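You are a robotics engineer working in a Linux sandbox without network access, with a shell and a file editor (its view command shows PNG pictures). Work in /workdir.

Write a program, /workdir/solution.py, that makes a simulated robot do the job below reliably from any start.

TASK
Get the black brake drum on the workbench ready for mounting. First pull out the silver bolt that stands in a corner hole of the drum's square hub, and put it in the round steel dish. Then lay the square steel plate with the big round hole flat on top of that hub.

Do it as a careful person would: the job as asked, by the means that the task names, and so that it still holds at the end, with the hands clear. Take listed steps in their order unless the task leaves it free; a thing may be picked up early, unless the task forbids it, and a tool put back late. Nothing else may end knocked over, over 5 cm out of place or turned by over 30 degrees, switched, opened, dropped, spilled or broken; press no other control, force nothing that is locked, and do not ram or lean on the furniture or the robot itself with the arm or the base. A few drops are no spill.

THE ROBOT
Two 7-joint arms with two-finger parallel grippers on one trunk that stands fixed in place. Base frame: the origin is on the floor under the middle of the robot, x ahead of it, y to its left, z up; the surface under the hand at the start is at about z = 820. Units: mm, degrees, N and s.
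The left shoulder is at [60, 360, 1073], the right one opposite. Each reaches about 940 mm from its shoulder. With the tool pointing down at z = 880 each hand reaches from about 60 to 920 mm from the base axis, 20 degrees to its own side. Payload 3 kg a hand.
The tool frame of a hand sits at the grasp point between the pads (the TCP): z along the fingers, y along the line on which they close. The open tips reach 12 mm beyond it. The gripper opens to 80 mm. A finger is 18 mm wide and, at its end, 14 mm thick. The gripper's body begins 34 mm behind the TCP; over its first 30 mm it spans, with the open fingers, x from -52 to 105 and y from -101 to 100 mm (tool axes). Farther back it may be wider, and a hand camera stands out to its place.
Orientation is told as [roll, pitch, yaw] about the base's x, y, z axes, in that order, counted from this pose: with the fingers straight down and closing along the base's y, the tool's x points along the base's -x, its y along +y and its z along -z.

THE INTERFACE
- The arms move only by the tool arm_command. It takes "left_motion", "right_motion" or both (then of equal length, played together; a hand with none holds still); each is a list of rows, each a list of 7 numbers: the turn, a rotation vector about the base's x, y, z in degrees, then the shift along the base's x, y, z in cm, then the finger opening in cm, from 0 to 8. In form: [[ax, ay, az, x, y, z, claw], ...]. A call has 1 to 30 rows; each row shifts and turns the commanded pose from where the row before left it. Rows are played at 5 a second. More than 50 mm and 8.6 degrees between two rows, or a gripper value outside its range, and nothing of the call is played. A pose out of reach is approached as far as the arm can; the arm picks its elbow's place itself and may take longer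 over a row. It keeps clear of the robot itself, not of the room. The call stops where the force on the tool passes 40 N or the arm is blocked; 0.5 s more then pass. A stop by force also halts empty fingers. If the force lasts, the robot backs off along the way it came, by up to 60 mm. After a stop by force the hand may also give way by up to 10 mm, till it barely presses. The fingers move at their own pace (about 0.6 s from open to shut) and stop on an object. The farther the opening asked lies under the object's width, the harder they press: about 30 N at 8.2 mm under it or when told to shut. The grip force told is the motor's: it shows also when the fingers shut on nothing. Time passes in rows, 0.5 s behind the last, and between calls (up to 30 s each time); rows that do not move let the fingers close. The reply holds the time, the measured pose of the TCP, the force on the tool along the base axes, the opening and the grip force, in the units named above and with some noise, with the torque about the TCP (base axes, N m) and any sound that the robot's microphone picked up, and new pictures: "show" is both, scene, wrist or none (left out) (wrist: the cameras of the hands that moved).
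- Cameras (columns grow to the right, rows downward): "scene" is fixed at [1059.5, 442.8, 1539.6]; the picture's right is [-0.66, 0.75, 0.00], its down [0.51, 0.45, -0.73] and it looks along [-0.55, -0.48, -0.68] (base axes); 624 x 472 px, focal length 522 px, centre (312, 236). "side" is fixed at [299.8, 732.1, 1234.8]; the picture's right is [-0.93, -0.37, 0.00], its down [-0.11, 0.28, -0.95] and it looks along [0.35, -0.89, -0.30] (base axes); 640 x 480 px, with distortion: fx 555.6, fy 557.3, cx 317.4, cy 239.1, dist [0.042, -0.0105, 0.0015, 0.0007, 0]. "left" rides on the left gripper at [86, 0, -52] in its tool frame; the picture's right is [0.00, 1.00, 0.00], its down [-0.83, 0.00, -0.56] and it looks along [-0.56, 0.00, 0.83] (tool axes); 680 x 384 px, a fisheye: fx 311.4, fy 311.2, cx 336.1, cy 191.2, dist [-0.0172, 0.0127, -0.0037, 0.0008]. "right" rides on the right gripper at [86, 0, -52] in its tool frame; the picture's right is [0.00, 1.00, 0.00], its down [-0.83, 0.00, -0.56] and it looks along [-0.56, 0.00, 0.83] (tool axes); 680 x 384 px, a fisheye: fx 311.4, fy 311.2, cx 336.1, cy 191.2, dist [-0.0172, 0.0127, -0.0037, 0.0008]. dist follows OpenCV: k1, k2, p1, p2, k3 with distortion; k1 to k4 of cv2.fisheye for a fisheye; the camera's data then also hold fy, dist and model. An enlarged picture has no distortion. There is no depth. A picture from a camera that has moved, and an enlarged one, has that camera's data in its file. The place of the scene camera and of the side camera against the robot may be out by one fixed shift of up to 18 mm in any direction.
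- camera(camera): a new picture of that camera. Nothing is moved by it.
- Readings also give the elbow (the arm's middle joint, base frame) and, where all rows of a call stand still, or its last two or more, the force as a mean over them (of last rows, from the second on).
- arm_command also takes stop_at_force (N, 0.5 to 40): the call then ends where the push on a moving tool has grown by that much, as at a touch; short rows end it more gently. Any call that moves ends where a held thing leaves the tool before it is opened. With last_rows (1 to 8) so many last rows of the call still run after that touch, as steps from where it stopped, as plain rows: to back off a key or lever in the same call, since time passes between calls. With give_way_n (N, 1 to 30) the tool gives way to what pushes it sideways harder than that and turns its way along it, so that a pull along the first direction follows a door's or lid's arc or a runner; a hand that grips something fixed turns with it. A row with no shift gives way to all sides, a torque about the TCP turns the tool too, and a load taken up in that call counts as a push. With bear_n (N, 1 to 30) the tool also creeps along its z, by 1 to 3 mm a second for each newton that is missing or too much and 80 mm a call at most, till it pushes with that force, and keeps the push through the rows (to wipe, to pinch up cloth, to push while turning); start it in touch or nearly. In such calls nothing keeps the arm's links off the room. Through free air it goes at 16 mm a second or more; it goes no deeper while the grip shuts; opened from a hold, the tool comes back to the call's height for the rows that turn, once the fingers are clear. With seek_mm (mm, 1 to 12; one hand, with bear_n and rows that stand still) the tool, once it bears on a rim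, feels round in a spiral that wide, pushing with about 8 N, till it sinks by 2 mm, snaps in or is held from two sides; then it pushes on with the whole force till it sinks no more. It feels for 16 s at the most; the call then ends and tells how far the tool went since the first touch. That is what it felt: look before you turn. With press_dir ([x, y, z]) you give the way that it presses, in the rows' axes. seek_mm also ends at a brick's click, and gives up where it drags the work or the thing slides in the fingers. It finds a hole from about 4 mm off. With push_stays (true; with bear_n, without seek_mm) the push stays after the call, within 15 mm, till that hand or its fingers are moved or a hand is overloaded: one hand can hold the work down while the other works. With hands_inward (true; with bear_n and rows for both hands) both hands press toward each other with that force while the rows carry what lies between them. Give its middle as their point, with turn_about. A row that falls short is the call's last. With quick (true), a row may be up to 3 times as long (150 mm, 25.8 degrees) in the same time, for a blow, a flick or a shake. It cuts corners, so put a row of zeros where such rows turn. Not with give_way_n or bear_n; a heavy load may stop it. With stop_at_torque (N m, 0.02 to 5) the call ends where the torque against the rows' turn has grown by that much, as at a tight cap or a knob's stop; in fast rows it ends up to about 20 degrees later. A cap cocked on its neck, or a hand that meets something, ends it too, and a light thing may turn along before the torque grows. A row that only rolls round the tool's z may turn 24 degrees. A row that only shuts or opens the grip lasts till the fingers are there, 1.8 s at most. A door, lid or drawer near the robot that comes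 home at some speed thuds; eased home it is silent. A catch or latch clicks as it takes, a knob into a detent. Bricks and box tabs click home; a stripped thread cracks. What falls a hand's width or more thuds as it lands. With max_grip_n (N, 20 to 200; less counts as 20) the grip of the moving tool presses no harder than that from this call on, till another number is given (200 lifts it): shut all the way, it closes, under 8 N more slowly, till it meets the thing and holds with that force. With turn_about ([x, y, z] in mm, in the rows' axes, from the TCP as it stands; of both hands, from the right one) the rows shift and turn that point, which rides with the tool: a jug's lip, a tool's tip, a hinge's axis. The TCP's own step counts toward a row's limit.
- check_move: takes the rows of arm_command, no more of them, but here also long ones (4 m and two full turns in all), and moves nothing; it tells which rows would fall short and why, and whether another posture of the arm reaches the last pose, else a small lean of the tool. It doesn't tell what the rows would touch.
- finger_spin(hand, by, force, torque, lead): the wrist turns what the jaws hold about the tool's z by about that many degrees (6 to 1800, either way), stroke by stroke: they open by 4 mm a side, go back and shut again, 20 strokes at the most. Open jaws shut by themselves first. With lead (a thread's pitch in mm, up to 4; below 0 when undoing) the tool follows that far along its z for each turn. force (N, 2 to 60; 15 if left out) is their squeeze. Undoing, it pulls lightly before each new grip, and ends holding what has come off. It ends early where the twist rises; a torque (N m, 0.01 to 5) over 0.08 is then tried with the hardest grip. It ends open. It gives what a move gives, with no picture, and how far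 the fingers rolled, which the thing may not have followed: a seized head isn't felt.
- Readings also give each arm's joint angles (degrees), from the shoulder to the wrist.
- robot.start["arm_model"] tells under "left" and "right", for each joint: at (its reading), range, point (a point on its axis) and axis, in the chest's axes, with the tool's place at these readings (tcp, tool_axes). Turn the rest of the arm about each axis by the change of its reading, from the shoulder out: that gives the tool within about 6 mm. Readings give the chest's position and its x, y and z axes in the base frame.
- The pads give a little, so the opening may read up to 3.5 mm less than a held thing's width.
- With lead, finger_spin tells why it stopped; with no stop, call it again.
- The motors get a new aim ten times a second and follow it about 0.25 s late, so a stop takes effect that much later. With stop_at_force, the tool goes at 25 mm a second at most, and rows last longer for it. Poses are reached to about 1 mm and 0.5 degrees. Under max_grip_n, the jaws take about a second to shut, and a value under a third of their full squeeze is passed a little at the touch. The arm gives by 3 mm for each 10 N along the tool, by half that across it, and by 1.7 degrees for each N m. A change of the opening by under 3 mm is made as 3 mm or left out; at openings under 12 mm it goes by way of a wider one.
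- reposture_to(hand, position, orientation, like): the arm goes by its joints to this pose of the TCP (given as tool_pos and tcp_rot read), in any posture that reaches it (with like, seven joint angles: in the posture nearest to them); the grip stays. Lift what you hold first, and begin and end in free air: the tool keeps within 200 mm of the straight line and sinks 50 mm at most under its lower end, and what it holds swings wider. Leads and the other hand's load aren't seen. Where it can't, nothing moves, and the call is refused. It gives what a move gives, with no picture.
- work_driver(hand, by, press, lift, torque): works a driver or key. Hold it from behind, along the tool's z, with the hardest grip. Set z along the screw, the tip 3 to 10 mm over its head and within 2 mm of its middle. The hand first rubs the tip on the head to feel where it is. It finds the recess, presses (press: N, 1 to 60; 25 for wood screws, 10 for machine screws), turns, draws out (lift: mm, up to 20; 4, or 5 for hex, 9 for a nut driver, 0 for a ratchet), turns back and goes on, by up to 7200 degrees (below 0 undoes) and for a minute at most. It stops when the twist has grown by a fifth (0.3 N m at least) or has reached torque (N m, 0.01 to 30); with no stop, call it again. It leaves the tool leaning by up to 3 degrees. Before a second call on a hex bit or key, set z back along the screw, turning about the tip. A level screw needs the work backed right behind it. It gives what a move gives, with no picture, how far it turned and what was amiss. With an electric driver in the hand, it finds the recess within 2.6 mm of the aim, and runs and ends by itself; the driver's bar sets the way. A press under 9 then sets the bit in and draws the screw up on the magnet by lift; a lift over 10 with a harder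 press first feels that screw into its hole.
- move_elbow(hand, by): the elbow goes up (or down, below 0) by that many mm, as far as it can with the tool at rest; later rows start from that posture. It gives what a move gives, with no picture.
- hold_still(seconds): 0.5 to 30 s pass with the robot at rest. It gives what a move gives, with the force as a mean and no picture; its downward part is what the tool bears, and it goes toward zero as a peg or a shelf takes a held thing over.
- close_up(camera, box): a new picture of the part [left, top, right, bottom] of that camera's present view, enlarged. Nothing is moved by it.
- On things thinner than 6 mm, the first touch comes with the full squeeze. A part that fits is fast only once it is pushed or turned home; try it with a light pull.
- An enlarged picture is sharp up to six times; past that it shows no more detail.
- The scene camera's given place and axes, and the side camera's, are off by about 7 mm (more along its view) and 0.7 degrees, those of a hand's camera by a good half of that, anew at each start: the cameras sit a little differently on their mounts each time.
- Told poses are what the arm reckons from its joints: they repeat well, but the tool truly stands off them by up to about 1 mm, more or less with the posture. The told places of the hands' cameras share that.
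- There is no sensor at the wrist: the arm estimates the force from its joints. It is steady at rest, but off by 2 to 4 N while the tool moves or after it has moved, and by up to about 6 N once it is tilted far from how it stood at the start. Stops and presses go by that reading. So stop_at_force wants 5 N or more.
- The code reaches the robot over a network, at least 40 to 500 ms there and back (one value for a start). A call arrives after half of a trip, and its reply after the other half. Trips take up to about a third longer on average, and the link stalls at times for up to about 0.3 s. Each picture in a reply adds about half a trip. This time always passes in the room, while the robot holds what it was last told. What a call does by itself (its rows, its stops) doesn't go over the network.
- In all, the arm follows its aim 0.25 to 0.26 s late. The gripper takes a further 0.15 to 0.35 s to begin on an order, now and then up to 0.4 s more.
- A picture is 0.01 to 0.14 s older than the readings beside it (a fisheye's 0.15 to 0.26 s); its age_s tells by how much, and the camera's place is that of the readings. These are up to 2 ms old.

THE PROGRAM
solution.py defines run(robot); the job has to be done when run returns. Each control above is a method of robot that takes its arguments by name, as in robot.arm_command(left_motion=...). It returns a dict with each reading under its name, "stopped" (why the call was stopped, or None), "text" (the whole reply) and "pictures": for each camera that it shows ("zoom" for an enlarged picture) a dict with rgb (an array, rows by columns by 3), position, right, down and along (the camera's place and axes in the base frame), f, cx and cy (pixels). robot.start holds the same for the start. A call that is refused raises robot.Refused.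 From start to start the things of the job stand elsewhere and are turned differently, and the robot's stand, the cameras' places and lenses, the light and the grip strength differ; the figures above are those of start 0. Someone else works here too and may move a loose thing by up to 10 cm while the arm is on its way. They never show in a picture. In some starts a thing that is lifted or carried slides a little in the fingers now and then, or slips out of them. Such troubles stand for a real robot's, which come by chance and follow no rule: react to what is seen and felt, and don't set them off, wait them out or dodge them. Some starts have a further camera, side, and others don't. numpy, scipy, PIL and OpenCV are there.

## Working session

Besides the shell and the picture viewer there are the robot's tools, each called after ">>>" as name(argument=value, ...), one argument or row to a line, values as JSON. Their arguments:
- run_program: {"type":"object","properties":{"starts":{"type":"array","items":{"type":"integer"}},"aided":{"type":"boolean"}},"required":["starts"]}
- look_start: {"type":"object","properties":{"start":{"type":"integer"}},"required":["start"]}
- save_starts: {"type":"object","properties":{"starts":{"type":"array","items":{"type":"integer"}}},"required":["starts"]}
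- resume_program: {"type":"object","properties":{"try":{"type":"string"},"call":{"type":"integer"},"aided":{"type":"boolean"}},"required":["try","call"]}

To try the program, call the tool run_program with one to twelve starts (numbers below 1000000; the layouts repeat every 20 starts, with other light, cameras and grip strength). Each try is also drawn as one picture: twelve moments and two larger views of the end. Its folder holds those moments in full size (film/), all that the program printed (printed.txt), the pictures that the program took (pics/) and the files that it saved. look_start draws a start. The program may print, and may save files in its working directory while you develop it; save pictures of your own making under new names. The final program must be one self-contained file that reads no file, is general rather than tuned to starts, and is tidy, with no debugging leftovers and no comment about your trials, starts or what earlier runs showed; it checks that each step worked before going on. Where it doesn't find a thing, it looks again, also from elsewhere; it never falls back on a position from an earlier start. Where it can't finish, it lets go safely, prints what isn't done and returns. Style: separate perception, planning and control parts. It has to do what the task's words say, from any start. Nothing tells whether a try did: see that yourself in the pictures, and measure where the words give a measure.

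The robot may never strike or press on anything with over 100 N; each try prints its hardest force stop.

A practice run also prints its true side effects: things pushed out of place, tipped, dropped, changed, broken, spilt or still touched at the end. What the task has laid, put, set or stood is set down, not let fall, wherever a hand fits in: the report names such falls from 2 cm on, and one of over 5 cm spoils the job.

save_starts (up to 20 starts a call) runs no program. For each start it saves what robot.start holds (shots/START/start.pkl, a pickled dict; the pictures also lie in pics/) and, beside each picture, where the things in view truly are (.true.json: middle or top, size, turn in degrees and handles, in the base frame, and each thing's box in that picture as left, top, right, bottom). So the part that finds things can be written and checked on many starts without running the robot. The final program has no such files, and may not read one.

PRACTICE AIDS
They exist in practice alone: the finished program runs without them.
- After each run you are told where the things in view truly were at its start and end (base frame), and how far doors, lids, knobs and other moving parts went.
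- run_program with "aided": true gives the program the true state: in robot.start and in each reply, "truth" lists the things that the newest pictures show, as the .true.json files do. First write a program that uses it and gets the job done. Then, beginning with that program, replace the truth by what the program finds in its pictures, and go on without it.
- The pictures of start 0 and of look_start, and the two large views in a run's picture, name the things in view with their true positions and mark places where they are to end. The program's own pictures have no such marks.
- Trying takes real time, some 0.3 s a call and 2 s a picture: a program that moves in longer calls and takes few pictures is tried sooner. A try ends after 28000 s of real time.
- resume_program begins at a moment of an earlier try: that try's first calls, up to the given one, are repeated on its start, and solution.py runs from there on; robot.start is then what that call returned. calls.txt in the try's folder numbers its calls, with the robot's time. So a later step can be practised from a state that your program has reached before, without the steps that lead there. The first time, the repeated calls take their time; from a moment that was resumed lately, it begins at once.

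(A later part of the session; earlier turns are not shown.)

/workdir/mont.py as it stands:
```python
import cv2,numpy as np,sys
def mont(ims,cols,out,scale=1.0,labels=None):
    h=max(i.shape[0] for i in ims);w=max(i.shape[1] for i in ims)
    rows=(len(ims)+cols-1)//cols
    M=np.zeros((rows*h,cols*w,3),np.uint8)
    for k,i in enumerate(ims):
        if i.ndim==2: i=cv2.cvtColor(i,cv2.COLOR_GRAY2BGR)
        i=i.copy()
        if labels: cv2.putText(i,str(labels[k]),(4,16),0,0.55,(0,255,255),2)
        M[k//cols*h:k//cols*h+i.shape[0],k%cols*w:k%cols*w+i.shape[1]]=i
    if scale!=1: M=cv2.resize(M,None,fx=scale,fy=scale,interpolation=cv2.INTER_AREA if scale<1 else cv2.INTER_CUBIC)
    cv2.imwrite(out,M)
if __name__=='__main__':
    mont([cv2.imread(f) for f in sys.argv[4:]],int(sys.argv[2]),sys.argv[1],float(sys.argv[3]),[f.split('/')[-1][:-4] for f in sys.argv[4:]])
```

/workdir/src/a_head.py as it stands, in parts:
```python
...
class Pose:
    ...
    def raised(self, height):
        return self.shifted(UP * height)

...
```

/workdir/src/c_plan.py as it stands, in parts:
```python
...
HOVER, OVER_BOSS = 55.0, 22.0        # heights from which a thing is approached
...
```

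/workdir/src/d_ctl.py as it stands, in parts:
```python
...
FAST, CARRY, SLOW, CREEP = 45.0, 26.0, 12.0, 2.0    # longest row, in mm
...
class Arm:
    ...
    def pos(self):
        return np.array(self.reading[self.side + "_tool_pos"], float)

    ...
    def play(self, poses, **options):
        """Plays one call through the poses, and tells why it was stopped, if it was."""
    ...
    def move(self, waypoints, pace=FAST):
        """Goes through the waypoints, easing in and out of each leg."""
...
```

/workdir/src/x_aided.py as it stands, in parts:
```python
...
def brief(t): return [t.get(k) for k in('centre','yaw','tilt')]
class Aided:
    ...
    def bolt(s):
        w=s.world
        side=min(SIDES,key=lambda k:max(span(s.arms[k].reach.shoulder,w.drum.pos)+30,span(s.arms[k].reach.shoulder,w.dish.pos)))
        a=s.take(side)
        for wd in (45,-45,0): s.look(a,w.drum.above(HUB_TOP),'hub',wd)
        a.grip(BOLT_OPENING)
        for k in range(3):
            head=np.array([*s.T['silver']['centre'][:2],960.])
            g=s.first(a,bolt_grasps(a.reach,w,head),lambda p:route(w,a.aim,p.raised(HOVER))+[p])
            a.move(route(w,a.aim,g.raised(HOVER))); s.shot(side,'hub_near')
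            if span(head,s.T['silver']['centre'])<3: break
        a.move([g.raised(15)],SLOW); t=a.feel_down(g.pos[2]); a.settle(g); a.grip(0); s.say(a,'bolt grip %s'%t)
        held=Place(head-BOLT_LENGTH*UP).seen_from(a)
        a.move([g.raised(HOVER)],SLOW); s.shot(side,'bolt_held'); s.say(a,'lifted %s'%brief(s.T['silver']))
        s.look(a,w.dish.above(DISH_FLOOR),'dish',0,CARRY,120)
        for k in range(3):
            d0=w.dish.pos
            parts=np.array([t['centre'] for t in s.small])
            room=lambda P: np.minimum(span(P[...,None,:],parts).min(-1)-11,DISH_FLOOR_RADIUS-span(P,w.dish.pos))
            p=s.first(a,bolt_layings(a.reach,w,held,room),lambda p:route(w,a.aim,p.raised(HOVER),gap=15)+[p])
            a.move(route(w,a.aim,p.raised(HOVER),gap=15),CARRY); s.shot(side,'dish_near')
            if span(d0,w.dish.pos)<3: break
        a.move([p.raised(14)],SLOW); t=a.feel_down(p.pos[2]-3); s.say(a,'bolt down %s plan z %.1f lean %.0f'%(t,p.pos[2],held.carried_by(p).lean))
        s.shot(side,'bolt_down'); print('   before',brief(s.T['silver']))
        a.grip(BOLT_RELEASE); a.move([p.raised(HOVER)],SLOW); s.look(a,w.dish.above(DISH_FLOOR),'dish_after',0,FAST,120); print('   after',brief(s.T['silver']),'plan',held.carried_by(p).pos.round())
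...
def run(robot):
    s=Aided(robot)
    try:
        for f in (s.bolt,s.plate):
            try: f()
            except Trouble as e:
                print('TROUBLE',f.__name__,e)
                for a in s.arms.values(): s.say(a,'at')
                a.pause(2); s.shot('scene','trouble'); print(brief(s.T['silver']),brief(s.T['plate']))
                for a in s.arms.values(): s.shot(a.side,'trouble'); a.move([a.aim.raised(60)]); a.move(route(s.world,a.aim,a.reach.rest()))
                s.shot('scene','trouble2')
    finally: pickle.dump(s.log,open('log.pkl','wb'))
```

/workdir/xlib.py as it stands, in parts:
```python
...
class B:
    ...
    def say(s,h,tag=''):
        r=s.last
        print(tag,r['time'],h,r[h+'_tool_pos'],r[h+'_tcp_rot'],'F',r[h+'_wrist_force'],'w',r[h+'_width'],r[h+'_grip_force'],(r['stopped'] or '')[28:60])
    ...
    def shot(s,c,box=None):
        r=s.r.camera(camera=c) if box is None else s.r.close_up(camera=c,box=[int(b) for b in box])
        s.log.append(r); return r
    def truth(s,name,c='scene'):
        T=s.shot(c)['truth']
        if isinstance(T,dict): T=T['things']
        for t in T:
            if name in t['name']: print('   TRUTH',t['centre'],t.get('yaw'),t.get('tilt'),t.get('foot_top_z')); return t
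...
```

>>> run_program(
  starts=[1,3,6,7,8,11,15,18],
  aided=true,
)

```text
start 1: the program crashed; ended at 85 s after 61 calls; force stops 0; side effects: none; picture: runs/007_start1/film.png
truly, at the start (base frame, mm): silver flange bolt middle [750.0, -296.0, 939.0], turned 159.0 degrees; steel parts dish middle [438.0, -69.0, 841.0], turned 86.0 degrees; steel setting plate middle [697.0, 173.0, 825.0], turned -58.0 degrees; right brake drum middle [767.0, -342.0, 888.0], turned 159.0 degrees; nut middle [466.0, -53.0, 838.0], turned 121.0 degrees; washer middle [417.0, -36.0, 835.0], turned 81.0 degrees; nut middle [427.0, -67.0, 838.0], turned 151.0 degrees; nut middle [454.0, -97.0, 838.0], turned 91.0 degrees; washer middle [406.0, -93.0, 835.0], turned 81.0 degrees
truly, at the end (base frame, mm): silver flange bolt middle [750.0, -296.0, 952.0], turned 142.0 degrees; steel parts dish middle [438.0, -69.0, 841.0], turned 86.0 degrees; steel setting plate middle [638.0, 114.0, 825.0], turned -56.0 degrees; right brake drum middle [767.0, -341.0, 888.0], turned 159.0 degrees; crumpled paper ball middle [671.0, -532.0, 846.0], turned -135.0 degrees
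Traceback (most recent call last):
  File "solution.py", line 620, in run
    try: f()
         ~^^
  File "solution.py", line 609, in plate
    l=l.shifted([*(w.drum.pos-np.array(s.T['plate']['centre']))[:2],0]); a.settle(l.raised(6))
                                                                         ~~~~~~~~^^^^^^^^^^^^^
  File "solution.py", line 495, in settle
    self.move([goal], SLOW)
    ~~~~~~~~~^^^^^^^^^^^^^^
  File "solution.py", line 491, in move
    raise Trouble(f"the {self.side} arm fell short by {miss:.0f} mm")
<run_path>.Trouble: the right arm fell short by 220 mm

During handling of the above exception, another exception occurred:

Traceback (most recent call last):
  File "solution.py", line 625, in run
    for a in s.arms.values(): s.shot(a.side,'trouble'); a.move([a.aim.raised(60)]); a.move(route(s.world,a.aim,a.reach.rest()))
                                                        ~~~~~~^^^^^^^^^^^^^^^^^^^^
  File "solution.py", line 491, in move
    raise Trouble(f"the {self.side} arm fell short by {miss:.0f} mm")
<run_path>.Trouble: the right arm fell short by 45 mm

start 3: the program ran to its end; ended at 108 s after 68 calls; force stops 0; side effects: none; picture: runs/007_start3/film.png
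truly, at the start (base frame, mm): silver flange bolt middle [725.0, 99.0, 939.0], turned 41.0 degrees; steel parts dish middle [610.0, -292.0, 841.0], turned 102.0 degrees; steel setting plate middle [892.0, 365.0, 825.0], turned -91.0 degrees; right brake drum middle [676.0, 105.0, 888.0], turned 41.0 degrees; nut middle [633.0, -269.0, 838.0], turned 137.0 degrees; nut middle [598.0, -293.0, 838.0], turned 167.0 degrees; washer middle [581.0, -265.0, 835.0], turned 97.0 degrees; nut middle [633.0, -314.0, 838.0], turned 107.0 degrees; washer middle [586.0, -323.0, 835.0], turned 97.0 degrees; crumpled paper ball middle [742.0, -461.0, 846.0], turned -135.0 degrees
truly, at the end (base frame, mm): silver flange bolt middle [632.0, -294.0, 842.0], turned 87.0 degrees; steel parts dish middle [610.0, -292.0, 841.0], turned 102.0 degrees; steel setting plate middle [676.0, 105.0, 947.0], turned -138.0 degrees; right brake drum middle [677.0, 105.0, 888.0], turned 42.0 degrees; sponge middle [948.0, 85.0, 836.0]; nut middle [633.0, -269.0, 838.0], turned 137.0 degrees; washer middle [581.0, -265.0, 835.0], turned 97.0 degrees

start 6: the program crashed; ended at 28 s after 22 calls; force stops 2, the hardest at 40 N; side effects: drum right bolt1 is still touched; picture: runs/007_start6/film.png
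truly, at the start (base frame, mm): silver flange bolt middle [669.0, 321.0, 939.0], turned 1.0 degrees; steel parts dish middle [552.0, 111.0, 841.0], turned -149.0 degrees; steel setting plate middle [367.0, 502.0, 825.0], turned 23.0 degrees; right brake drum middle [636.0, 357.0, 888.0], turned 1.0 degrees; washer middle [537.0, 74.0, 835.0], turned -154.0 degrees; nut middle [557.0, 100.0, 838.0], turned -84.0 degrees; nut middle [523.0, 125.0, 838.0], turned -114.0 degrees; washer middle [590.0, 98.0, 835.0], turned -154.0 degrees; nut middle [566.0, 140.0, 838.0], turned -144.0 degrees; sponge middle [560.0, 630.0, 836.0]
truly, at the end (base frame, mm): silver flange bolt middle [669.0, 321.0, 952.0], turned -13.0 degrees; steel parts dish middle [552.0, 111.0, 841.0], turned -149.0 degrees; steel setting plate middle [367.0, 502.0, 825.0], turned 23.0 degrees; right brake drum middle [636.0, 357.0, 888.0], turned 1.0 degrees; nut middle [566.0, 140.0, 838.0], turned -144.0 degrees; washer middle [590.0, 98.0, 835.0], turned -154.0 degrees; nut middle [523.0, 125.0, 838.0], turned -114.0 degrees; nut middle [557.0, 100.0, 838.0], turned -84.0 degrees; crumpled paper ball middle [801.0, 98.0, 846.0], turned -90.0 degrees; washer middle [537.0, 74.0, 835.0], turned -154.0 degrees; sponge middle [560.0, 630.0, 836.0]
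Traceback (most recent call last):
  File "solution.py", line 620, in run
    try: f()
         ~^^
  File "solution.py", line 569, in bolt
    a.move([g.raised(HOVER)],SLOW); s.shot(side,'bolt_held'); s.say(a,'lifted %s'%brief(s.T['silver']))
    ~~~~~~^^^^^^^^^^^^^^^^^^^^^^^^
  File "solution.py", line 487, in move
    raise Trouble(f"the {self.side} arm was stopped ({stopped})")
<run_path>.Trouble: the left arm was stopped (stopped in row 4 (left hand): the force on the tool passed its limit at 40 N (the readings are from after the stop); the commanded pose is now the measured one)

During handling of the above exception, another exception occurred:

Traceback (most recent call last):
  File "solution.py", line 625, in run
    for a in s.arms.values(): s.shot(a.side,'trouble'); a.move([a.aim.raised(60)]); a.move(route(s.world,a.aim,a.reach.rest()))
                                                        ~~~~~~^^^^^^^^^^^^^^^^^^^^
  File "solution.py", line 487, in move
    raise Trouble(f"the {self.side} arm was stopped ({stopped})")
<run_path>.Trouble: the left arm was stopped (stopped in row 2 (left hand): the force on the tool passed its limit at 40 N (the readings are from after the stop); the commanded pose is now the measured one)

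start 7: the program ran to its end; ended at 96 s after 66 calls; force stops 0; side effects: none; picture: runs/007_start7/film.png
truly, at the start (base frame, mm): silver flange bolt middle [773.0, -121.0, 939.0], turned 134.0 degrees; steel parts dish middle [406.0, -182.0, 841.0], turned 83.0 degrees; steel setting plate middle [632.0, 107.0, 825.0], turned 38.0 degrees; right brake drum middle [770.0, -170.0, 888.0], turned 135.0 degrees; nut middle [420.0, -211.0, 838.0], turned 88.0 degrees; nut middle [435.0, -168.0, 838.0], turned 118.0 degrees; nut middle [394.0, -180.0, 838.0], turned 148.0 degrees; washer middle [373.0, -204.0, 835.0], turned 78.0 degrees; washer middle [387.0, -148.0, 835.0], turned 78.0 degrees; crumpled paper ball middle [671.0, -532.0, 846.0], turned -135.0 degrees
truly, at the end (base frame, mm): silver flange bolt middle [430.0, -180.0, 842.0], turned -48.0 degrees; steel parts dish middle [406.0, -182.0, 841.0], turned 83.0 degrees; steel setting plate middle [769.0, -170.0, 947.0], turned -44.0 degrees; right brake drum middle [770.0, -170.0, 888.0], turned 135.0 degrees; sponge middle [877.0, 14.0, 836.0]; nut middle [433.0, -167.0, 838.0], turned 118.0 degrees; yellow flange bolt middle [1009.0, 73.0, 840.0], turned -24.0 degrees; nut middle [420.0, -211.0, 838.0], turned 88.0 degrees; crumpled paper ball middle [671.0, -532.0, 846.0], turned -135.0 degrees; nut middle [394.0, -180.0, 838.0], turned 148.0 degrees; yellow flange bolt middle [1025.0, 106.0, 840.0], turned -61.0 degrees; washer middle [387.0, -148.0, 835.0], turned 78.0 degrees

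start 8: the program crashed; ended at 40 s after 34 calls; force stops 0; side effects: none; picture: runs/007_start8/film.png
truly, at the start (base frame, mm): silver flange bolt middle [794.0, -101.0, 939.0], turned -46.0 degrees; steel parts dish middle [482.0, -92.0, 841.0], turned 175.0 degrees; steel setting plate middle [928.0, 474.0, 825.0], turned -143.0 degrees; right brake drum middle [798.0, -52.0, 888.0], turned -45.0 degrees; washer middle [505.0, -124.0, 835.0], turned 170.0 degrees; nut middle [510.0, -76.0, 838.0], turned -180.0 degrees; nut middle [480.0, -104.0, 838.0], turned -120.0 degrees; washer middle [448.0, -112.0, 835.0], turned 170.0 degrees; nut middle [467.0, -64.0, 838.0], turned -150.0 degrees; crumpled paper ball middle [706.0, -426.0, 846.0], turned -135.0 degrees
truly, at the end (base frame, mm): silver flange bolt middle [487.0, -71.0, 842.0], turned -36.0 degrees; steel parts dish middle [482.0, -92.0, 841.0], turned 175.0 degrees; steel setting plate middle [928.0, 474.0, 825.0], turned -143.0 degrees; right brake drum middle [798.0, -52.0, 888.0], turned -45.0 degrees; nut middle [480.0, -104.0, 838.0], turned -120.0 degrees; nut middle [510.0, -76.0, 838.0], turned -180.0 degrees; nut middle [467.0, -64.0, 838.0], turned -150.0 degrees; washer middle [505.0, -124.0, 835.0], turned 170.0 degrees; washer middle [448.0, -112.0, 835.0], turned 170.0 degrees; crumpled paper ball middle [706.0, -426.0, 846.0], turned -135.0 degrees
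Traceback (most recent call last):
  File "solution.py", line 620, in run
    try: f()
         ~^^
  File "solution.py", line 590, in plate
    print('best cost %.1f'%min(o[0] for o in opts))
                           ~~~^^^^^^^^^^^^^^^^^^^^
ValueError: min() iterable argument is empty

start 11: the program crashed; ended at 28 s after 22 calls; force stops 2, the hardest at 40 N; side effects: drum right bolt1 is still touched; picture: runs/007_start11/film.png
truly, at the start (base frame, mm): silver flange bolt middle [551.0, 269.0, 939.0], turned -87.0 degrees; steel parts dish middle [317.0, 64.0, 841.0], turned 7.0 degrees; steel setting plate middle [295.0, 550.0, 825.0], turned -44.0 degrees; right brake drum middle [586.0, 304.0, 888.0], turned -87.0 degrees; sponge middle [560.0, 630.0, 836.0]; washer middle [346.0, 91.0, 835.0], turned 2.0 degrees; nut middle [338.0, 40.0, 838.0], turned 42.0 degrees; nut middle [317.0, 76.0, 838.0], turned 72.0 degrees; nut middle [293.0, 43.0, 838.0], turned 12.0 degrees; washer middle [288.0, 91.0, 835.0], turned 2.0 degrees
truly, at the end (base frame, mm): silver flange bolt middle [552.0, 270.0, 952.0], turned -101.0 degrees; steel parts dish middle [317.0, 64.0, 841.0], turned 7.0 degrees; steel setting plate middle [295.0, 550.0, 825.0], turned -44.0 degrees; right brake drum middle [586.0, 304.0, 888.0], turned -87.0 degrees; washer middle [346.0, 91.0, 835.0], turned 2.0 degrees; nut middle [317.0, 76.0, 838.0], turned 72.0 degrees; crumpled paper ball middle [801.0, 98.0, 846.0], turned -90.0 degrees; nut middle [338.0, 40.0, 838.0], turned 42.0 degrees; washer middle [288.0, 91.0, 835.0], turned 2.0 degrees; nut middle [293.0, 43.0, 838.0], turned 12.0 degrees; sponge middle [560.0, 630.0, 836.0]
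Traceback (most recent call last):
  File "solution.py", line 620, in run
    try: f()
         ~^^
  File "solution.py", line 569, in bolt
    a.move([g.raised(HOVER)],SLOW); s.shot(side,'bolt_held'); s.say(a,'lifted %s'%brief(s.T['silver']))
    ~~~~~~^^^^^^^^^^^^^^^^^^^^^^^^
  File "solution.py", line 487, in move
    raise Trouble(f"the {self.side} arm was stopped ({stopped})")
<run_path>.Trouble: the left arm was stopped (stopped in row 4 (left hand): the force on the tool passed its limit at 40 N (the readings are from after the stop); the commanded pose is now the measured one)

During handling of the above exception, another exception occurred:

Traceback (most recent call last):
  File "solution.py", line 625, in run
    for a in s.arms.values(): s.shot(a.side,'trouble'); a.move([a.aim.raised(60)]); a.move(route(s.world,a.aim,a.reach.rest()))
                                                        ~~~~~~^^^^^^^^^^^^^^^^^^^^
  File "solution.py", line 487, in move
    raise Trouble(f"the {self.side} arm was stopped ({stopped})")
<run_path>.Trouble: the left arm was stopped (stopped in row 3 (left hand): the force on the tool passed its limit at 40 N (the readings are from after the stop); the commanded pose is now the measured one)

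start 15: the program ran to its end; ended at 78 s after 64 calls; force stops 0; side effects: none; picture: runs/007_start15/film.png
truly, at the start (base frame, mm): silver flange bolt middle [741.0, -143.0, 939.0], turned -131.0 degrees; steel parts dish middle [401.0, -35.0, 841.0], turned 2.0 degrees; steel setting plate middle [918.0, 337.0, 825.0], turned -152.0 degrees; right brake drum middle [791.0, -143.0, 888.0], turned -131.0 degrees; nut middle [420.0, -61.0, 838.0], turned 37.0 degrees; nut middle [375.0, -53.0, 838.0], turned 7.0 degrees; nut middle [402.0, -23.0, 838.0], turned 67.0 degrees; washer middle [432.0, -10.0, 835.0], turned -3.0 degrees; washer middle [374.0, -5.0, 835.0], turned -3.0 degrees; crumpled paper ball middle [671.0, -461.0, 846.0], turned -135.0 degrees
truly, at the end (base frame, mm): silver flange bolt middle [416.0, -40.0, 842.0], turned -94.0 degrees; steel parts dish middle [401.0, -35.0, 841.0], turned 2.0 degrees; steel setting plate middle [918.0, 337.0, 825.0], turned -152.0 degrees; right brake drum middle [791.0, -143.0, 888.0], turned -131.0 degrees

start 18: the program crashed; ended at 170 s after 88 calls; force stops 0; side effects: drum right was pushed out of place; setting plate is still touched; picture: runs/007_start18/film.png
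truly, at the start (base frame, mm): silver flange bolt middle [810.0, -191.0, 939.0], turned 163.0 degrees; steel parts dish middle [489.0, 60.0, 841.0], turned 29.0 degrees; steel setting plate middle [835.0, 247.0, 825.0], turned 113.0 degrees; right brake drum middle [830.0, -236.0, 888.0], turned 163.0 degrees; washer middle [506.0, 96.0, 835.0], turned 24.0 degrees; nut middle [484.0, 71.0, 838.0], turned 94.0 degrees; washer middle [452.0, 75.0, 835.0], turned 24.0 degrees; nut middle [517.0, 45.0, 838.0], turned 64.0 degrees; crumpled paper ball middle [671.0, -461.0, 846.0], turned -135.0 degrees; nut middle [474.0, 32.0, 838.0], turned 34.0 degrees
truly, at the end (base frame, mm): silver flange bolt middle [893.0, -196.0, 952.0], turned 27.0 degrees; steel parts dish middle [489.0, 60.0, 841.0], turned 29.0 degrees; steel setting plate middle [846.0, -238.0, 984.0], turned 161.0 degrees; right brake drum middle [875.0, -241.0, 888.0], turned 117.0 degrees; crumpled paper ball middle [671.0, -461.0, 846.0], turned -135.0 degrees; sponge middle [877.0, 85.0, 836.0]; yellow flange bolt middle [1009.0, 144.0, 840.0], turned -24.0 degrees
Traceback (most recent call last):
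  File "solution.py", line 620, in run
    try: f()
         ~^^
  File "solution.py", line 609, in plate
    l=l.shifted([*(w.drum.pos-np.array(s.T['plate']['centre']))[:2],0]); a.settle(l.raised(6))
                                                                         ~~~~~~~~^^^^^^^^^^^^^
  File "solution.py", line 495, in settle
    self.move([goal], SLOW)
    ~~~~~~~~~^^^^^^^^^^^^^^
  File "solution.py", line 491, in move
    raise Trouble(f"the {self.side} arm fell short by {miss:.0f} mm")
<run_path>.Trouble: the right arm fell short by 28 mm

During handling of the above exception, another exception occurred:

Traceback (most recent call last):
  File "solution.py", line 625, in run
    for a in s.arms.values(): s.shot(a.side,'trouble'); a.move([a.aim.raised(60)]); a.move(route(s.world,a.aim,a.reach.rest()))
                                                        ~~~~~~^^^^^^^^^^^^^^^^^^^^
  File "solution.py", line 491, in move
    raise Trouble(f"the {self.side} arm fell short by {miss:.0f} mm")
<run_path>.Trouble: the right arm fell short by 54 mm
```

```bash
cd /workdir; for d in runs/007_*; do echo $d; cut -c1-170 $d/dbg.txt; done
```

```text
runs/007_start1
   24 bolt grip False right [ 748.5 -294.2  965.8] [-45. -20.] Fz 2.0 w 15.9
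TROUBLE bolt the right arm was stopped (stopped in row 6 (right hand): the held thing left the tool; the commanded pose is now the measured one)
    3 at left [ 341.1  491.7 1222.9] [25.  0.] Fz -1.4 w 80.1
   26 at right [ 747.8 -293.8 1014.3] [-45. -20.] Fz -0.5 w 0.0
[[750.0, -296.0, 952.0], 142.0, 0] [[697.0, 173.0, 825.0], -58.0, 0]
best cost 2.3
   57 direct touch True tip 820.4 right [695.4 171.3 834.3] [ 40. -15.] Fz 0.8 w 0.0
   62 lifted [[638.0, 114.0, 825.0], -56.0, 0] right [694.8 171.5 890.6] [ 40. -15.] Fz -2.4 w 41.7
   70 over [[638.0, 114.0, 825.0], -56.0, 0] [ 767. -341.  820.] right [ 780.4 -261.5  993.8] [ 76. -15.] Fz 0.0 w 41.7
TROUBLE plate the right arm fell short by 220 mm
   31 at left [ 340.9  491.1 1223.8] [25.  0.] Fz -0.1 w 80.1
   79 at right [ 847.2 -505.1  984.9] [ 76. -15.] Fz -2.0 w 41.7
[[750.0, -296.0, 952.0], 142.0, 0] [[638.0, 114.0, 825.0], -56.0, 0]
runs/007_start11
   23 bolt grip False left [548.  267.9 966.1] [ 20. -20.] Fz -1.0 w 14.4
TROUBLE bolt the left arm was stopped (stopped in row 4 (left hand): the force on the tool passed its limit at 40 N (the readings are from after the stop); the commanded 
   24 at left [548.5 268.5 977.9] [ 20. -20.] Fz 0.2 w 14.1
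    5 at right [ 340.7 -490.8 1223.1] [-25.   0.] Fz -0.4 w 80.1
[[552.0, 270.0, 952.0], -100.0, 0] [[295.0, 550.0, 825.0], -44.0, 0]
runs/007_start15
   23 bolt grip False right [ 738.5 -143.6  966.2] [ 18. -20.] Fz 0.8 w 15.8
   25 lifted [[743.0, -143.0, 992.0], -132.0, 1] right [ 738.1 -144.1 1020.9] [ 18. -20.] Fz 0.3 w 15.5
   39 bolt down False plan z 870.2 lean 50 right [438.2 -34.9 866.9] [14. 30.] Fz 2.6 w 15.5
   before [[417.0, -41.0, 848.0], -110.0, 62]
   after [[416.0, -40.0, 842.0], -94.0, 79] plan [405. -44. 838.]
best cost 7.0
TROUBLE plate no plan of 268
   63 at left [862.9 394.1 940.4] [-47. -24.] Fz -0.1 w 0.0
   50 at right [ 340.3 -491.1 1222.8] [-25.   0.] Fz 0.9 w 25.4
[[416.0, -40.0, 842.0], -94.0, 79] [[918.0, 337.0, 825.0], -152.0, 0]
runs/007_start18
   29 bolt grip False right [ 807.8 -189.5  966.2] [-37. -20.] Fz 2.5 w 15.6
TROUBLE bolt the right arm was stopped (stopped in row 6 (right hand): the held thing left the tool; the commanded pose is now the measured one)
    3 at left [ 340.9  490.8 1223. ] [25. -0.] Fz 0.9 w 80.0
   31 at right [ 807.5 -189.1 1015.2] [-37. -20.] Fz -2.8 w 0.0
[[810.0, -192.0, 952.0], 141.0, 0] [[835.0, 247.0, 825.0], 113.0, 0]
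best cost 5.0
   74 relay touch True tip 820.2 left [835.2 247.1 832.2] [-178.   -0.] Fz 2.1 w 0.0
   84 lifted [[835.0, 247.0, 877.0], 110.0, 0] left [835.4 246.4 888.1] [-178.   -0.] Fz -7.2 w 24.0
   94 down True left [696.7  75.6 835.1] [-178.   -0.] Fz -0.5 w 24.0
   after [[696.0, 75.0, 825.0], 110.0, 0, [820.0, 830.0]] [ 830. -236.  820.] 163.0
best cost 1.3
  140 direct touch True tip 820.8 right [696.4  74.6 832.8] [-46.  -0.] Fz 1.1 w 0.0
  151 lifted [[696.0, 75.0, 878.0], 113.0, 0] right [696.   75.1 888.9] [-46.  -0.] Fz -9.2 w 24.0
MOVED drum [830.0, -236.0, 888.0] [875.0, -241.0, 888.0]
  159 over [[830.0, -235.0, 981.0], 161.0, 1] [ 875. -241.  820.] right [ 830.4 -235.6  992.3] [4. 0.] Fz -7.6 w 24.0
TROUBLE plate the right arm fell short by 28 mm
  114 at left [ 339.8  490.5 1223.7] [25.  0.] Fz 0.3 w 79.6
  161 at right [ 848.4 -238.3  988.1] [ 4. -0.] Fz -2.2 w 24.0
[[893.0, -196.0, 952.0], 26.0, 0] [[848.0, -238.0, 976.0], 161.0, 2]
runs/007_start3
   27 bolt grip False right [722.1  98.6 966.4] [  5. -20.] Fz -0.7 w 15.4
   29 lifted [[725.0, 100.0, 994.0], 42.0, 1] right [ 722.1   99.6 1021.4] [  5. -20.] Fz -1.0 w 15.4
   43 bolt down False plan z 870.5 lean 50 right [ 653.  -289.8  868.6] [ 7. 30.] Fz 2.8 w 15.4
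   before [[633.0, -292.0, 850.0], 61.0, 54]
   after [[632.0, -294.0, 842.0], 87.0, 79] plan [ 618. -295.  838.]
best cost 2.2
   76 direct touch True tip 820.3 left [889.3 366.  834.2] [  0. -15.] Fz 1.4 w 0.0
   85 lifted [[893.0, 365.0, 878.0], -91.0, 0] left [890.  364.6 888.1] [  1. -15.] Fz -7.0 w 24.2
   92 over [[678.0, 105.0, 981.0], -138.0, 0] [677. 105. 820.] left [675.6 106.5 991.2] [-46. -15.] Fz -7.1 w 24.2
   99 down True tip 957.0 left [673.8 106.3 970.9] [-46. -15.] Fz -0.1 w 24.2
   after [[676.0, 105.0, 947.0], -138.0, 0, [942.0, 952.0]] [677. 105. 820.] 42.0
runs/007_start6
   23 bolt grip False left [668.2 321.5 965.7] [-34. -10.] Fz 1.2 w 16.0
TROUBLE bolt the left arm was stopped (stopped in row 4 (left hand): the force on the tool passed its limit at 40 N (the readings are from after the stop); the commanded 
   24 at left [668.  321.9 976.7] [-34. -10.] Fz -0.5 w 15.7
    4 at right [ 341.4 -491.7 1222.6] [-25.   0.] Fz -0.6 w 80.0
[[669.0, 321.0, 952.0], 3.0, 0] [[367.0, 502.0, 825.0], 23.0, 0]
runs/007_start7
   25 bolt grip False right [ 772.7 -122.3  965.4] [ 68. -10.] Fz 1.7 w 13.9
   27 lifted [[773.0, -121.0, 994.0], 129.0, 0] right [ 772.7 -122.1 1020.2] [ 68. -10.] Fz -0.8 w 13.9
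   41 bolt down True plan z 873.6 lean 40 right [ 442.5 -193.1  872.8] [-18.  30.] Fz 2.0 w 13.9
   before [[427.0, -188.0, 852.0], 49.0, 42]
   after [[430.0, -180.0, 842.0], -48.0, 79] plan [ 414. -184.  837.]
best cost 0.6
   65 direct touch True tip 820.5 right [632.4 106.9 832.5] [19.  0.] Fz 2.2 w 0.0
   76 lifted [[632.0, 107.0, 877.0], 36.0, 0] right [632.  107.5 888.2] [19. -0.] Fz -6.2 w 24.5
   82 over [[770.0, -170.0, 982.0], -45.0, 0] [ 770. -170.  820.] right [ 769.6 -169.7  993. ] [-61.   0.] Fz -7.6 w 24.5
   87 down False tip 957.4 right [ 770.5 -169.7  969.4] [-61.   0.] Fz 7.3 w 24.5
   after [[769.0, -170.0, 947.0], -44.0, 0, [942.0, 952.0]] [ 770. -170.  820.] 135.0
runs/007_start8
   21 bolt grip False right [ 792.7 -103.6  966. ] [ 60. -20.] Fz -1.0 w 14.3
   23 lifted [[795.0, -100.0, 992.0], -60.0, 1] right [ 792.3 -104.  1020.9] [ 60. -20.] Fz -1.5 w 14.0
   35 bolt down False plan z 870.2 lean 50 right [497.3 -52.1 868.8] [62. 30.] Fz 1.7 w 14.0
   before [[488.0, -71.0, 849.0], -45.0, 56]
   after [[487.0, -71.0, 842.0], -36.0, 79] plan [481. -82. 838.]
```

```bash
cd /workdir; tail -9 runs/007_start6/calls.txt | tr '\n' ';'; cat > x2.py <<'E'
import builtins
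_f=open('dbg.txt','w')
def print(*a): builtins.print(*a,file=_f,flush=True)
def rot(b,h,deg,dz,n,**k):
    b.last=b.r.arm_command(**{h+'_motion':[[0,0,deg/n,0,0,dz/n/10,0]]*n},**k); b.say(h,'rot %s %s'%(deg,dz)); print('    ',[l for l in b.last['text'].split('\n') if 'sound' in l or 'hear' in l or 'left_ft' in l]); b.truth('silver',h)
def run(robot):
    b=B(robot); h='left'; b.w[h]=0
    print(robot.start['text'].split('\n')[-2:])
    b.truth('silver',h); b.shot(h,[260,220,420,384])
    rot(b,h,0,6,6,stop_at_force=8)
    rot(b,h,0,-6,6,stop_at_force=8)
    rot(b,h,0,-6,6,stop_at_force=8)
    for k in range(3):
        rot(b,h,20,0,4)
        rot(b,h,0,6,6,stop_at_force=8)
E
cat xlib.py x2.py > solution.py
```

```text
14 17.8 s camera;15 19.4 s arm_command;16 21.6 s arm_command;17 22.8 s arm_command;18 24.0 s arm_command;19 26.6 s hold_still;20 26.6 s camera;21 26.8 s camera;22 27.8 s arm_command;
```

>>> resume_program(
  try="runs/007_start6",
  call=18,
  aided=true,
)

```text
start 6: the program ran to its end; ended at 40 s after 20 calls; force stops 1, the hardest at 40 N; side effects: drum right bolt1 is still touched; picture: runs/008_start6/film.png
truly, at the start (base frame, mm): silver flange bolt middle [669.0, 321.0, 939.0], turned 1.0 degrees; steel parts dish middle [552.0, 111.0, 841.0], turned -149.0 degrees; steel setting plate middle [367.0, 502.0, 825.0], turned 23.0 degrees; right brake drum middle [636.0, 357.0, 888.0], turned 1.0 degrees; washer middle [537.0, 74.0, 835.0], turned -154.0 degrees; nut middle [557.0, 100.0, 838.0], turned -84.0 degrees; nut middle [523.0, 125.0, 838.0], turned -114.0 degrees; washer middle [590.0, 98.0, 835.0], turned -154.0 degrees; nut middle [566.0, 140.0, 838.0], turned -144.0 degrees; sponge middle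 [560.0, 630.0, 836.0]
truly, at the end (base frame, mm): silver flange bolt middle [669.0, 322.0, 969.0], turned 45.0 degrees; steel parts dish middle [552.0, 111.0, 841.0], turned -149.0 degrees; steel setting plate middle [367.0, 502.0, 825.0], turned 23.0 degrees; right brake drum middle [636.0, 357.0, 888.0], turned 1.0 degrees; nut middle [566.0, 140.0, 838.0], turned -144.0 degrees; washer middle [590.0, 98.0, 835.0], turned -154.0 degrees; nut middle [523.0, 125.0, 838.0], turned -114.0 degrees; nut middle [557.0, 100.0, 838.0], turned -84.0 degrees; crumpled paper ball middle [801.0, 98.0, 846.0], turned -90.0 degrees; washer middle [537.0, 74.0, 835.0], turned -154.0 degrees; sponge middle [560.0, 630.0, 836.0]
```

```bash
cd /workdir; d=$(ls -d runs/* | tail -1); cut -c1-170 $d/dbg.txt;  python3 mont.py v/a.png 2 0.7 $d/pics/*zoom.png runs/007_start18/film/11*
```

```text
['stops so far: 1, the hardest at 40 N', 'stopped in row 4 (left hand): the force on the tool passed its limit at 40 N (the readings are from after the stop); the command
   TRUTH [669.0, 321.0, 952.0] 3.0 0 [931.0, 972.0]
rot 0 6 26.0 left [668.3, 321.9, 981.9] [0.1, -10.0, -33.6] F [1.5, 1.3, -1.6] w 15.7 38.6 
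     ['left_ft_torque: [-0.21, 0.24, -0.02]']
   TRUTH [669.0, 321.0, 957.0] 3.0 0 [937.0, 978.0]
rot 0 -6 27.9 left [668.2, 321.8, 976.6] [0.1, -10.0, -33.6] F [0.6, 1.3, 2.9] w 15.7 38.5 
     ['left_ft_torque: [-0.05, 0.23, 0.03]']
   TRUTH [669.0, 321.0, 952.0] 5.0 0 [931.0, 972.0]
rot 0 -6 29.8 left [668.2, 321.7, 976.6] [0.1, -10.0, -33.7] F [2.1, 1.5, 0.9] w 15.7 38.0 : the force on the tool changed 
     ['left_ft_torque: [-0.08, 0.18, 0.02]']
   TRUTH [669.0, 321.0, 952.0] 5.0 0 [931.0, 972.0]
rot 20 0 31.3 left [667.8, 321.6, 976.6] [0.0, -9.9, -13.5] F [-0.5, -1.7, -0.4] w 15.7 37.4 
     ['left_ft_torque: [0.02, 0.18, 0.22]']
   TRUTH [669.0, 321.0, 952.0] 5.0 0 [931.0, 972.0]
rot 0 6 33.2 left [668.2, 322.3, 982.7] [0.0, -9.9, -13.5] F [0.2, 0.2, -2.8] w 15.7 38.3 
     ['left_ft_torque: [-0.07, -0.1, 0.03]']
   TRUTH [669.0, 322.0, 958.0] 5.0 0 [937.0, 978.0]
rot 20 0 34.7 left [668.1, 321.8, 983.1] [0.3, -10.1, 6.4] F [0.9, 0.7, -1.9] w 15.4 38.3 
     ['left_ft_torque: [0.01, 0.0, 0.18]']
   TRUTH [669.0, 322.0, 958.0] 25.0 0 [937.0, 978.0]
rot 0 6 36.6 left [668.3, 321.6, 988.7] [0.2, -10.1, 6.4] F [1.5, 1.2, -2.4] w 15.4 38.2 
     ['left_ft_torque: [-0.18, 0.16, 0.1]']
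   TRUTH [669.0, 322.0, 963.0] 25.0 0 [943.0, 984.0]
rot 20 0 38.1 left [668.2, 321.5, 988.9] [0.2, -10.1, 26.1] F [0.2, 1.5, -2.0] w 15.4 38.1 
     ['left_ft_torque: [-0.21, 0.02, -0.09]']
   TRUTH [669.0, 322.0, 964.0] 45.0 0 [943.0, 984.0]
rot 0 6 40.0 left [668.2, 321.7, 994.5] [0.1, -10.1, 26.2] F [0.4, 1.1, -2.7] w 15.4 38.0 
     ['left_ft_torque: [-0.21, 0.05, 0.12]']
   TRUTH [669.0, 322.0, 969.0] 45.0 0 [949.0, 990.0]
```

View /workdir/v/a.png

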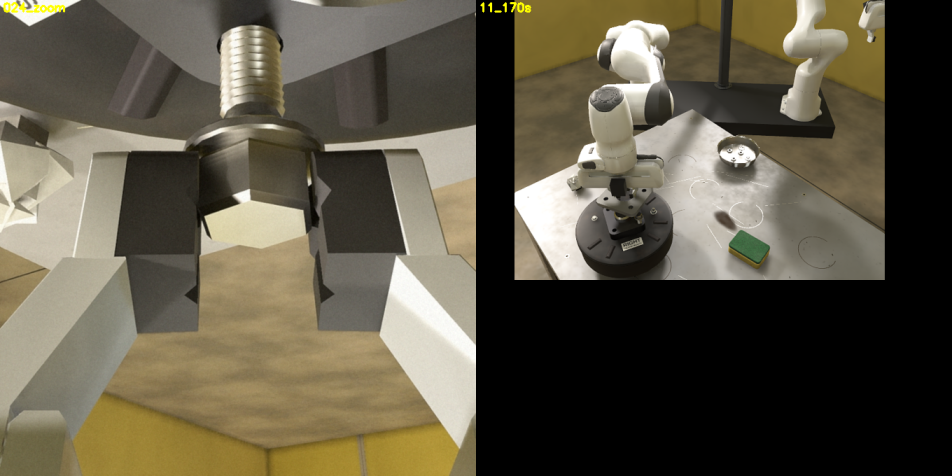

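```bash
cd /workdir/src; python3 - <<'E'
s=open('x_aided.py').read()
s=s.replace("        a.move([g.raised(HOVER)],SLOW); s.shot(side,'bolt_held')","""        s.shot(side,'g'); print(brief(s.T['silver']))
        for k in range(5):
            st=a.aim; n=int(g.pos[2]+27-st.pos[2])
            stop=a.play([st.raised(i+1) for i in range(n)],stop_at_force=10); s.shot(side,'g'); s.say(a,'pull %s %s'%(bool(stop),brief(s.T['silver'])))
            if not stop: break
            if k: a.move([replace(a.aim,yaw=a.aim.yaw+20)],SLOW)
        return
        a.move([g.raised(HOVER)],SLOW); s.shot(side,'bolt_held')""").replace("for f in (s.bolt,s.plate):","for f in (s.bolt,):").replace("for wd in (45,-45,0): s.look","for wd in (0,): s.look")
open('x_pull.py','w').write(s)
E
cat a_head.py c_plan.py d_ctl.py x_pull.py > ../solution.py
```

```text
(no output)
```

>>> run_program(
  starts=[1,6,11,18,2,10],
  aided=true,
)

```text
start 1: the program ran to its end; ended at 33 s after 23 calls; force stops 0; side effects: drum right bolt1 is still touched; picture: runs/009_start1/film.png
truly, at the start (base frame, mm): silver flange bolt middle [750.0, -296.0, 939.0], turned 159.0 degrees; steel parts dish middle [438.0, -69.0, 841.0], turned 86.0 degrees; steel setting plate middle [697.0, 173.0, 825.0], turned -58.0 degrees; right brake drum middle [767.0, -342.0, 888.0], turned 159.0 degrees; nut middle [466.0, -53.0, 838.0], turned 121.0 degrees; washer middle [417.0, -36.0, 835.0], turned 81.0 degrees; nut middle [427.0, -67.0, 838.0], turned 151.0 degrees; nut middle [454.0, -97.0, 838.0], turned 91.0 degrees; washer middle [406.0, -93.0, 835.0], turned 81.0 degrees
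truly, at the end (base frame, mm): silver flange bolt middle [750.0, -295.0, 965.0], turned 175.0 degrees; steel parts dish middle [438.0, -69.0, 841.0], turned 86.0 degrees; steel setting plate middle [697.0, 173.0, 825.0], turned -58.0 degrees; right brake drum middle [767.0, -341.0, 888.0], turned 159.0 degrees; crumpled paper ball middle [671.0, -532.0, 846.0], turned -135.0 degrees; sponge middle [877.0, 14.0, 836.0]; nut middle [454.0, -97.0, 838.0], turned 91.0 degrees; nut middle [466.0, -53.0, 838.0], turned 121.0 degrees; nut middle [427.0, -67.0, 838.0], turned 151.0 degrees; washer middle [406.0, -93.0, 835.0], turned 81.0 degrees; washer middle [417.0, -36.0, 835.0], turned 81.0 degrees

start 6: the program ran to its end; ended at 22 s after 16 calls; force stops 0; side effects: drum right bolt1 is still touched; picture: runs/009_start6/film.png
truly, at the start (base frame, mm): silver flange bolt middle [669.0, 321.0, 939.0], turned 1.0 degrees; steel parts dish middle [552.0, 111.0, 841.0], turned -149.0 degrees; steel setting plate middle [367.0, 502.0, 825.0], turned 23.0 degrees; right brake drum middle [636.0, 357.0, 888.0], turned 1.0 degrees; washer middle [537.0, 74.0, 835.0], turned -154.0 degrees; nut middle [557.0, 100.0, 838.0], turned -84.0 degrees; nut middle [523.0, 125.0, 838.0], turned -114.0 degrees; washer middle [590.0, 98.0, 835.0], turned -154.0 degrees; nut middle [566.0, 140.0, 838.0], turned -144.0 degrees; sponge middle [560.0, 630.0, 836.0]
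truly, at the end (base frame, mm): silver flange bolt middle [669.0, 321.0, 964.0], turned 3.0 degrees; steel parts dish middle [552.0, 111.0, 841.0], turned -149.0 degrees; steel setting plate middle [367.0, 502.0, 825.0], turned 23.0 degrees; right brake drum middle [637.0, 356.0, 888.0], turned 1.0 degrees; nut middle [566.0, 140.0, 838.0], turned -144.0 degrees; washer middle [590.0, 98.0, 835.0], turned -154.0 degrees; nut middle [523.0, 125.0, 838.0], turned -114.0 degrees; nut middle [557.0, 100.0, 838.0], turned -84.0 degrees; crumpled paper ball middle [801.0, 98.0, 846.0], turned -90.0 degrees; washer middle [537.0, 74.0, 835.0], turned -154.0 degrees; sponge middle [560.0, 630.0, 836.0]

start 11: the program ran to its end; ended at 28 s after 20 calls; force stops 0; side effects: drum right bolt1 is still touched; picture: runs/009_start11/film.png
truly, at the start (base frame, mm): silver flange bolt middle [551.0, 269.0, 939.0], turned -87.0 degrees; steel parts dish middle [317.0, 64.0, 841.0], turned 7.0 degrees; steel setting plate middle [295.0, 550.0, 825.0], turned -44.0 degrees; right brake drum middle [586.0, 304.0, 888.0], turned -87.0 degrees; sponge middle [560.0, 630.0, 836.0]; washer middle [346.0, 91.0, 835.0], turned 2.0 degrees; nut middle [338.0, 40.0, 838.0], turned 42.0 degrees; nut middle [317.0, 76.0, 838.0], turned 72.0 degrees; nut middle [293.0, 43.0, 838.0], turned 12.0 degrees; washer middle [288.0, 91.0, 835.0], turned 2.0 degrees
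truly, at the end (base frame, mm): silver flange bolt middle [552.0, 271.0, 966.0], turned -80.0 degrees; steel parts dish middle [317.0, 64.0, 841.0], turned 7.0 degrees; steel setting plate middle [295.0, 550.0, 825.0], turned -44.0 degrees; right brake drum middle [586.0, 304.0, 888.0], turned -87.0 degrees; washer middle [346.0, 91.0, 835.0], turned 2.0 degrees; crumpled paper ball middle [801.0, 98.0, 846.0], turned -90.0 degrees; nut middle [317.0, 76.0, 838.0], turned 72.0 degrees; nut middle [338.0, 40.0, 838.0], turned 42.0 degrees; washer middle [288.0, 91.0, 835.0], turned 2.0 degrees; nut middle [293.0, 43.0, 838.0], turned 12.0 degrees; sponge middle [560.0, 630.0, 836.0]

start 18: the program ran to its end; ended at 43 s after 23 calls; force stops 0; side effects: drum right bolt1 is still touched; picture: runs/009_start18/film.png
truly, at the start (base frame, mm): silver flange bolt middle [810.0, -191.0, 939.0], turned 163.0 degrees; steel parts dish middle [489.0, 60.0, 841.0], turned 29.0 degrees; steel setting plate middle [835.0, 247.0, 825.0], turned 113.0 degrees; right brake drum middle [830.0, -236.0, 888.0], turned 163.0 degrees; washer middle [506.0, 96.0, 835.0], turned 24.0 degrees; nut middle [484.0, 71.0, 838.0], turned 94.0 degrees; washer middle [452.0, 75.0, 835.0], turned 24.0 degrees; nut middle [517.0, 45.0, 838.0], turned 64.0 degrees; crumpled paper ball middle [671.0, -461.0, 846.0], turned -135.0 degrees; nut middle [474.0, 32.0, 838.0], turned 34.0 degrees
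truly, at the end (base frame, mm): silver flange bolt middle [811.0, -189.0, 964.0], turned -177.0 degrees; steel parts dish middle [489.0, 60.0, 841.0], turned 29.0 degrees; steel setting plate middle [835.0, 247.0, 825.0], turned 113.0 degrees; right brake drum middle [830.0, -236.0, 888.0], turned 163.0 degrees; sponge middle [877.0, 85.0, 836.0]; crumpled paper ball middle [671.0, -461.0, 846.0], turned -135.0 degrees; nut middle [517.0, 45.0, 838.0], turned 64.0 degrees; yellow flange bolt middle [1009.0, 144.0, 840.0], turned -24.0 degrees; nut middle [474.0, 32.0, 838.0], turned 34.0 degrees; nut middle [484.0, 71.0, 838.0], turned 94.0 degrees; washer middle [506.0, 96.0, 835.0], turned 24.0 degrees

start 2: the program ran to its end; ended at 39 s after 23 calls; force stops 0; side effects: drum right bolt1 is still touched; picture: runs/009_start2/film.png
truly, at the start (base frame, mm): silver flange bolt middle [708.0, -89.0, 939.0], turned -135.0 degrees; steel parts dish middle [504.0, -182.0, 841.0], turned -162.0 degrees; steel setting plate middle [663.0, 197.0, 825.0], turned 66.0 degrees; right brake drum middle [757.0, -92.0, 888.0], turned -135.0 degrees; nut middle [507.0, -193.0, 838.0], turned -97.0 degrees; washer middle [481.0, -214.0, 835.0], turned -167.0 degrees; nut middle [479.0, -162.0, 838.0], turned -127.0 degrees; washer middle [538.0, -203.0, 835.0], turned -167.0 degrees; nut middle [524.0, -157.0, 838.0], turned -157.0 degrees
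truly, at the end (base frame, mm): silver flange bolt middle [707.0, -89.0, 966.0], turned -119.0 degrees; steel parts dish middle [504.0, -182.0, 841.0], turned -162.0 degrees; steel setting plate middle [663.0, 197.0, 825.0], turned 66.0 degrees; right brake drum middle [757.0, -92.0, 888.0], turned -135.0 degrees; nut middle [524.0, -157.0, 838.0], turned -157.0 degrees; washer middle [538.0, -203.0, 835.0], turned -167.0 degrees; nut middle [507.0, -193.0, 838.0], turned -97.0 degrees; nut middle [479.0, -162.0, 838.0], turned -127.0 degrees; sponge middle [912.0, 49.0, 836.0]; washer middle [481.0, -214.0, 835.0], turned -167.0 degrees; yellow flange bolt middle [1044.0, 108.0, 840.0], turned -24.0 degrees; crumpled paper ball middle [706.0, -497.0, 846.0], turned -135.0 degrees

start 10: the program ran to its end; ended at 29 s after 20 calls; force stops 1, the hardest at 40 N; side effects: drum right bolt1 is still touched; picture: runs/009_start10/film.png
truly, at the start (base frame, mm): silver flange bolt middle [465.0, 419.0, 939.0], turned 79.0 degrees; steel parts dish middle [315.0, 85.0, 841.0], turned -8.0 degrees; steel setting plate middle [321.0, 652.0, 825.0], turned 61.0 degrees; right brake drum middle [422.0, 394.0, 888.0], turned 79.0 degrees; sponge middle [560.0, 630.0, 836.0]; washer middle [294.0, 119.0, 835.0], turned -13.0 degrees; nut middle [329.0, 56.0, 838.0], turned 27.0 degrees; washer middle [350.0, 103.0, 835.0], turned -13.0 degrees; nut middle [318.0, 97.0, 838.0], turned 57.0 degrees
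truly, at the end (base frame, mm): silver flange bolt middle [464.0, 418.0, 967.0], turned 67.0 degrees; steel parts dish middle [315.0, 85.0, 841.0], turned -8.0 degrees; steel setting plate middle [321.0, 652.0, 825.0], turned 61.0 degrees; right brake drum middle [422.0, 394.0, 888.0], turned 79.0 degrees; sponge middle [560.0, 630.0, 836.0]; washer middle [350.0, 103.0, 835.0], turned -13.0 degrees; washer middle [294.0, 119.0, 835.0], turned -13.0 degrees; nut middle [318.0, 97.0, 838.0], turned 57.0 degrees; nut middle [329.0, 56.0, 838.0], turned 27.0 degrees; nut middle [286.0, 71.0, 838.0], turned -3.0 degrees
```

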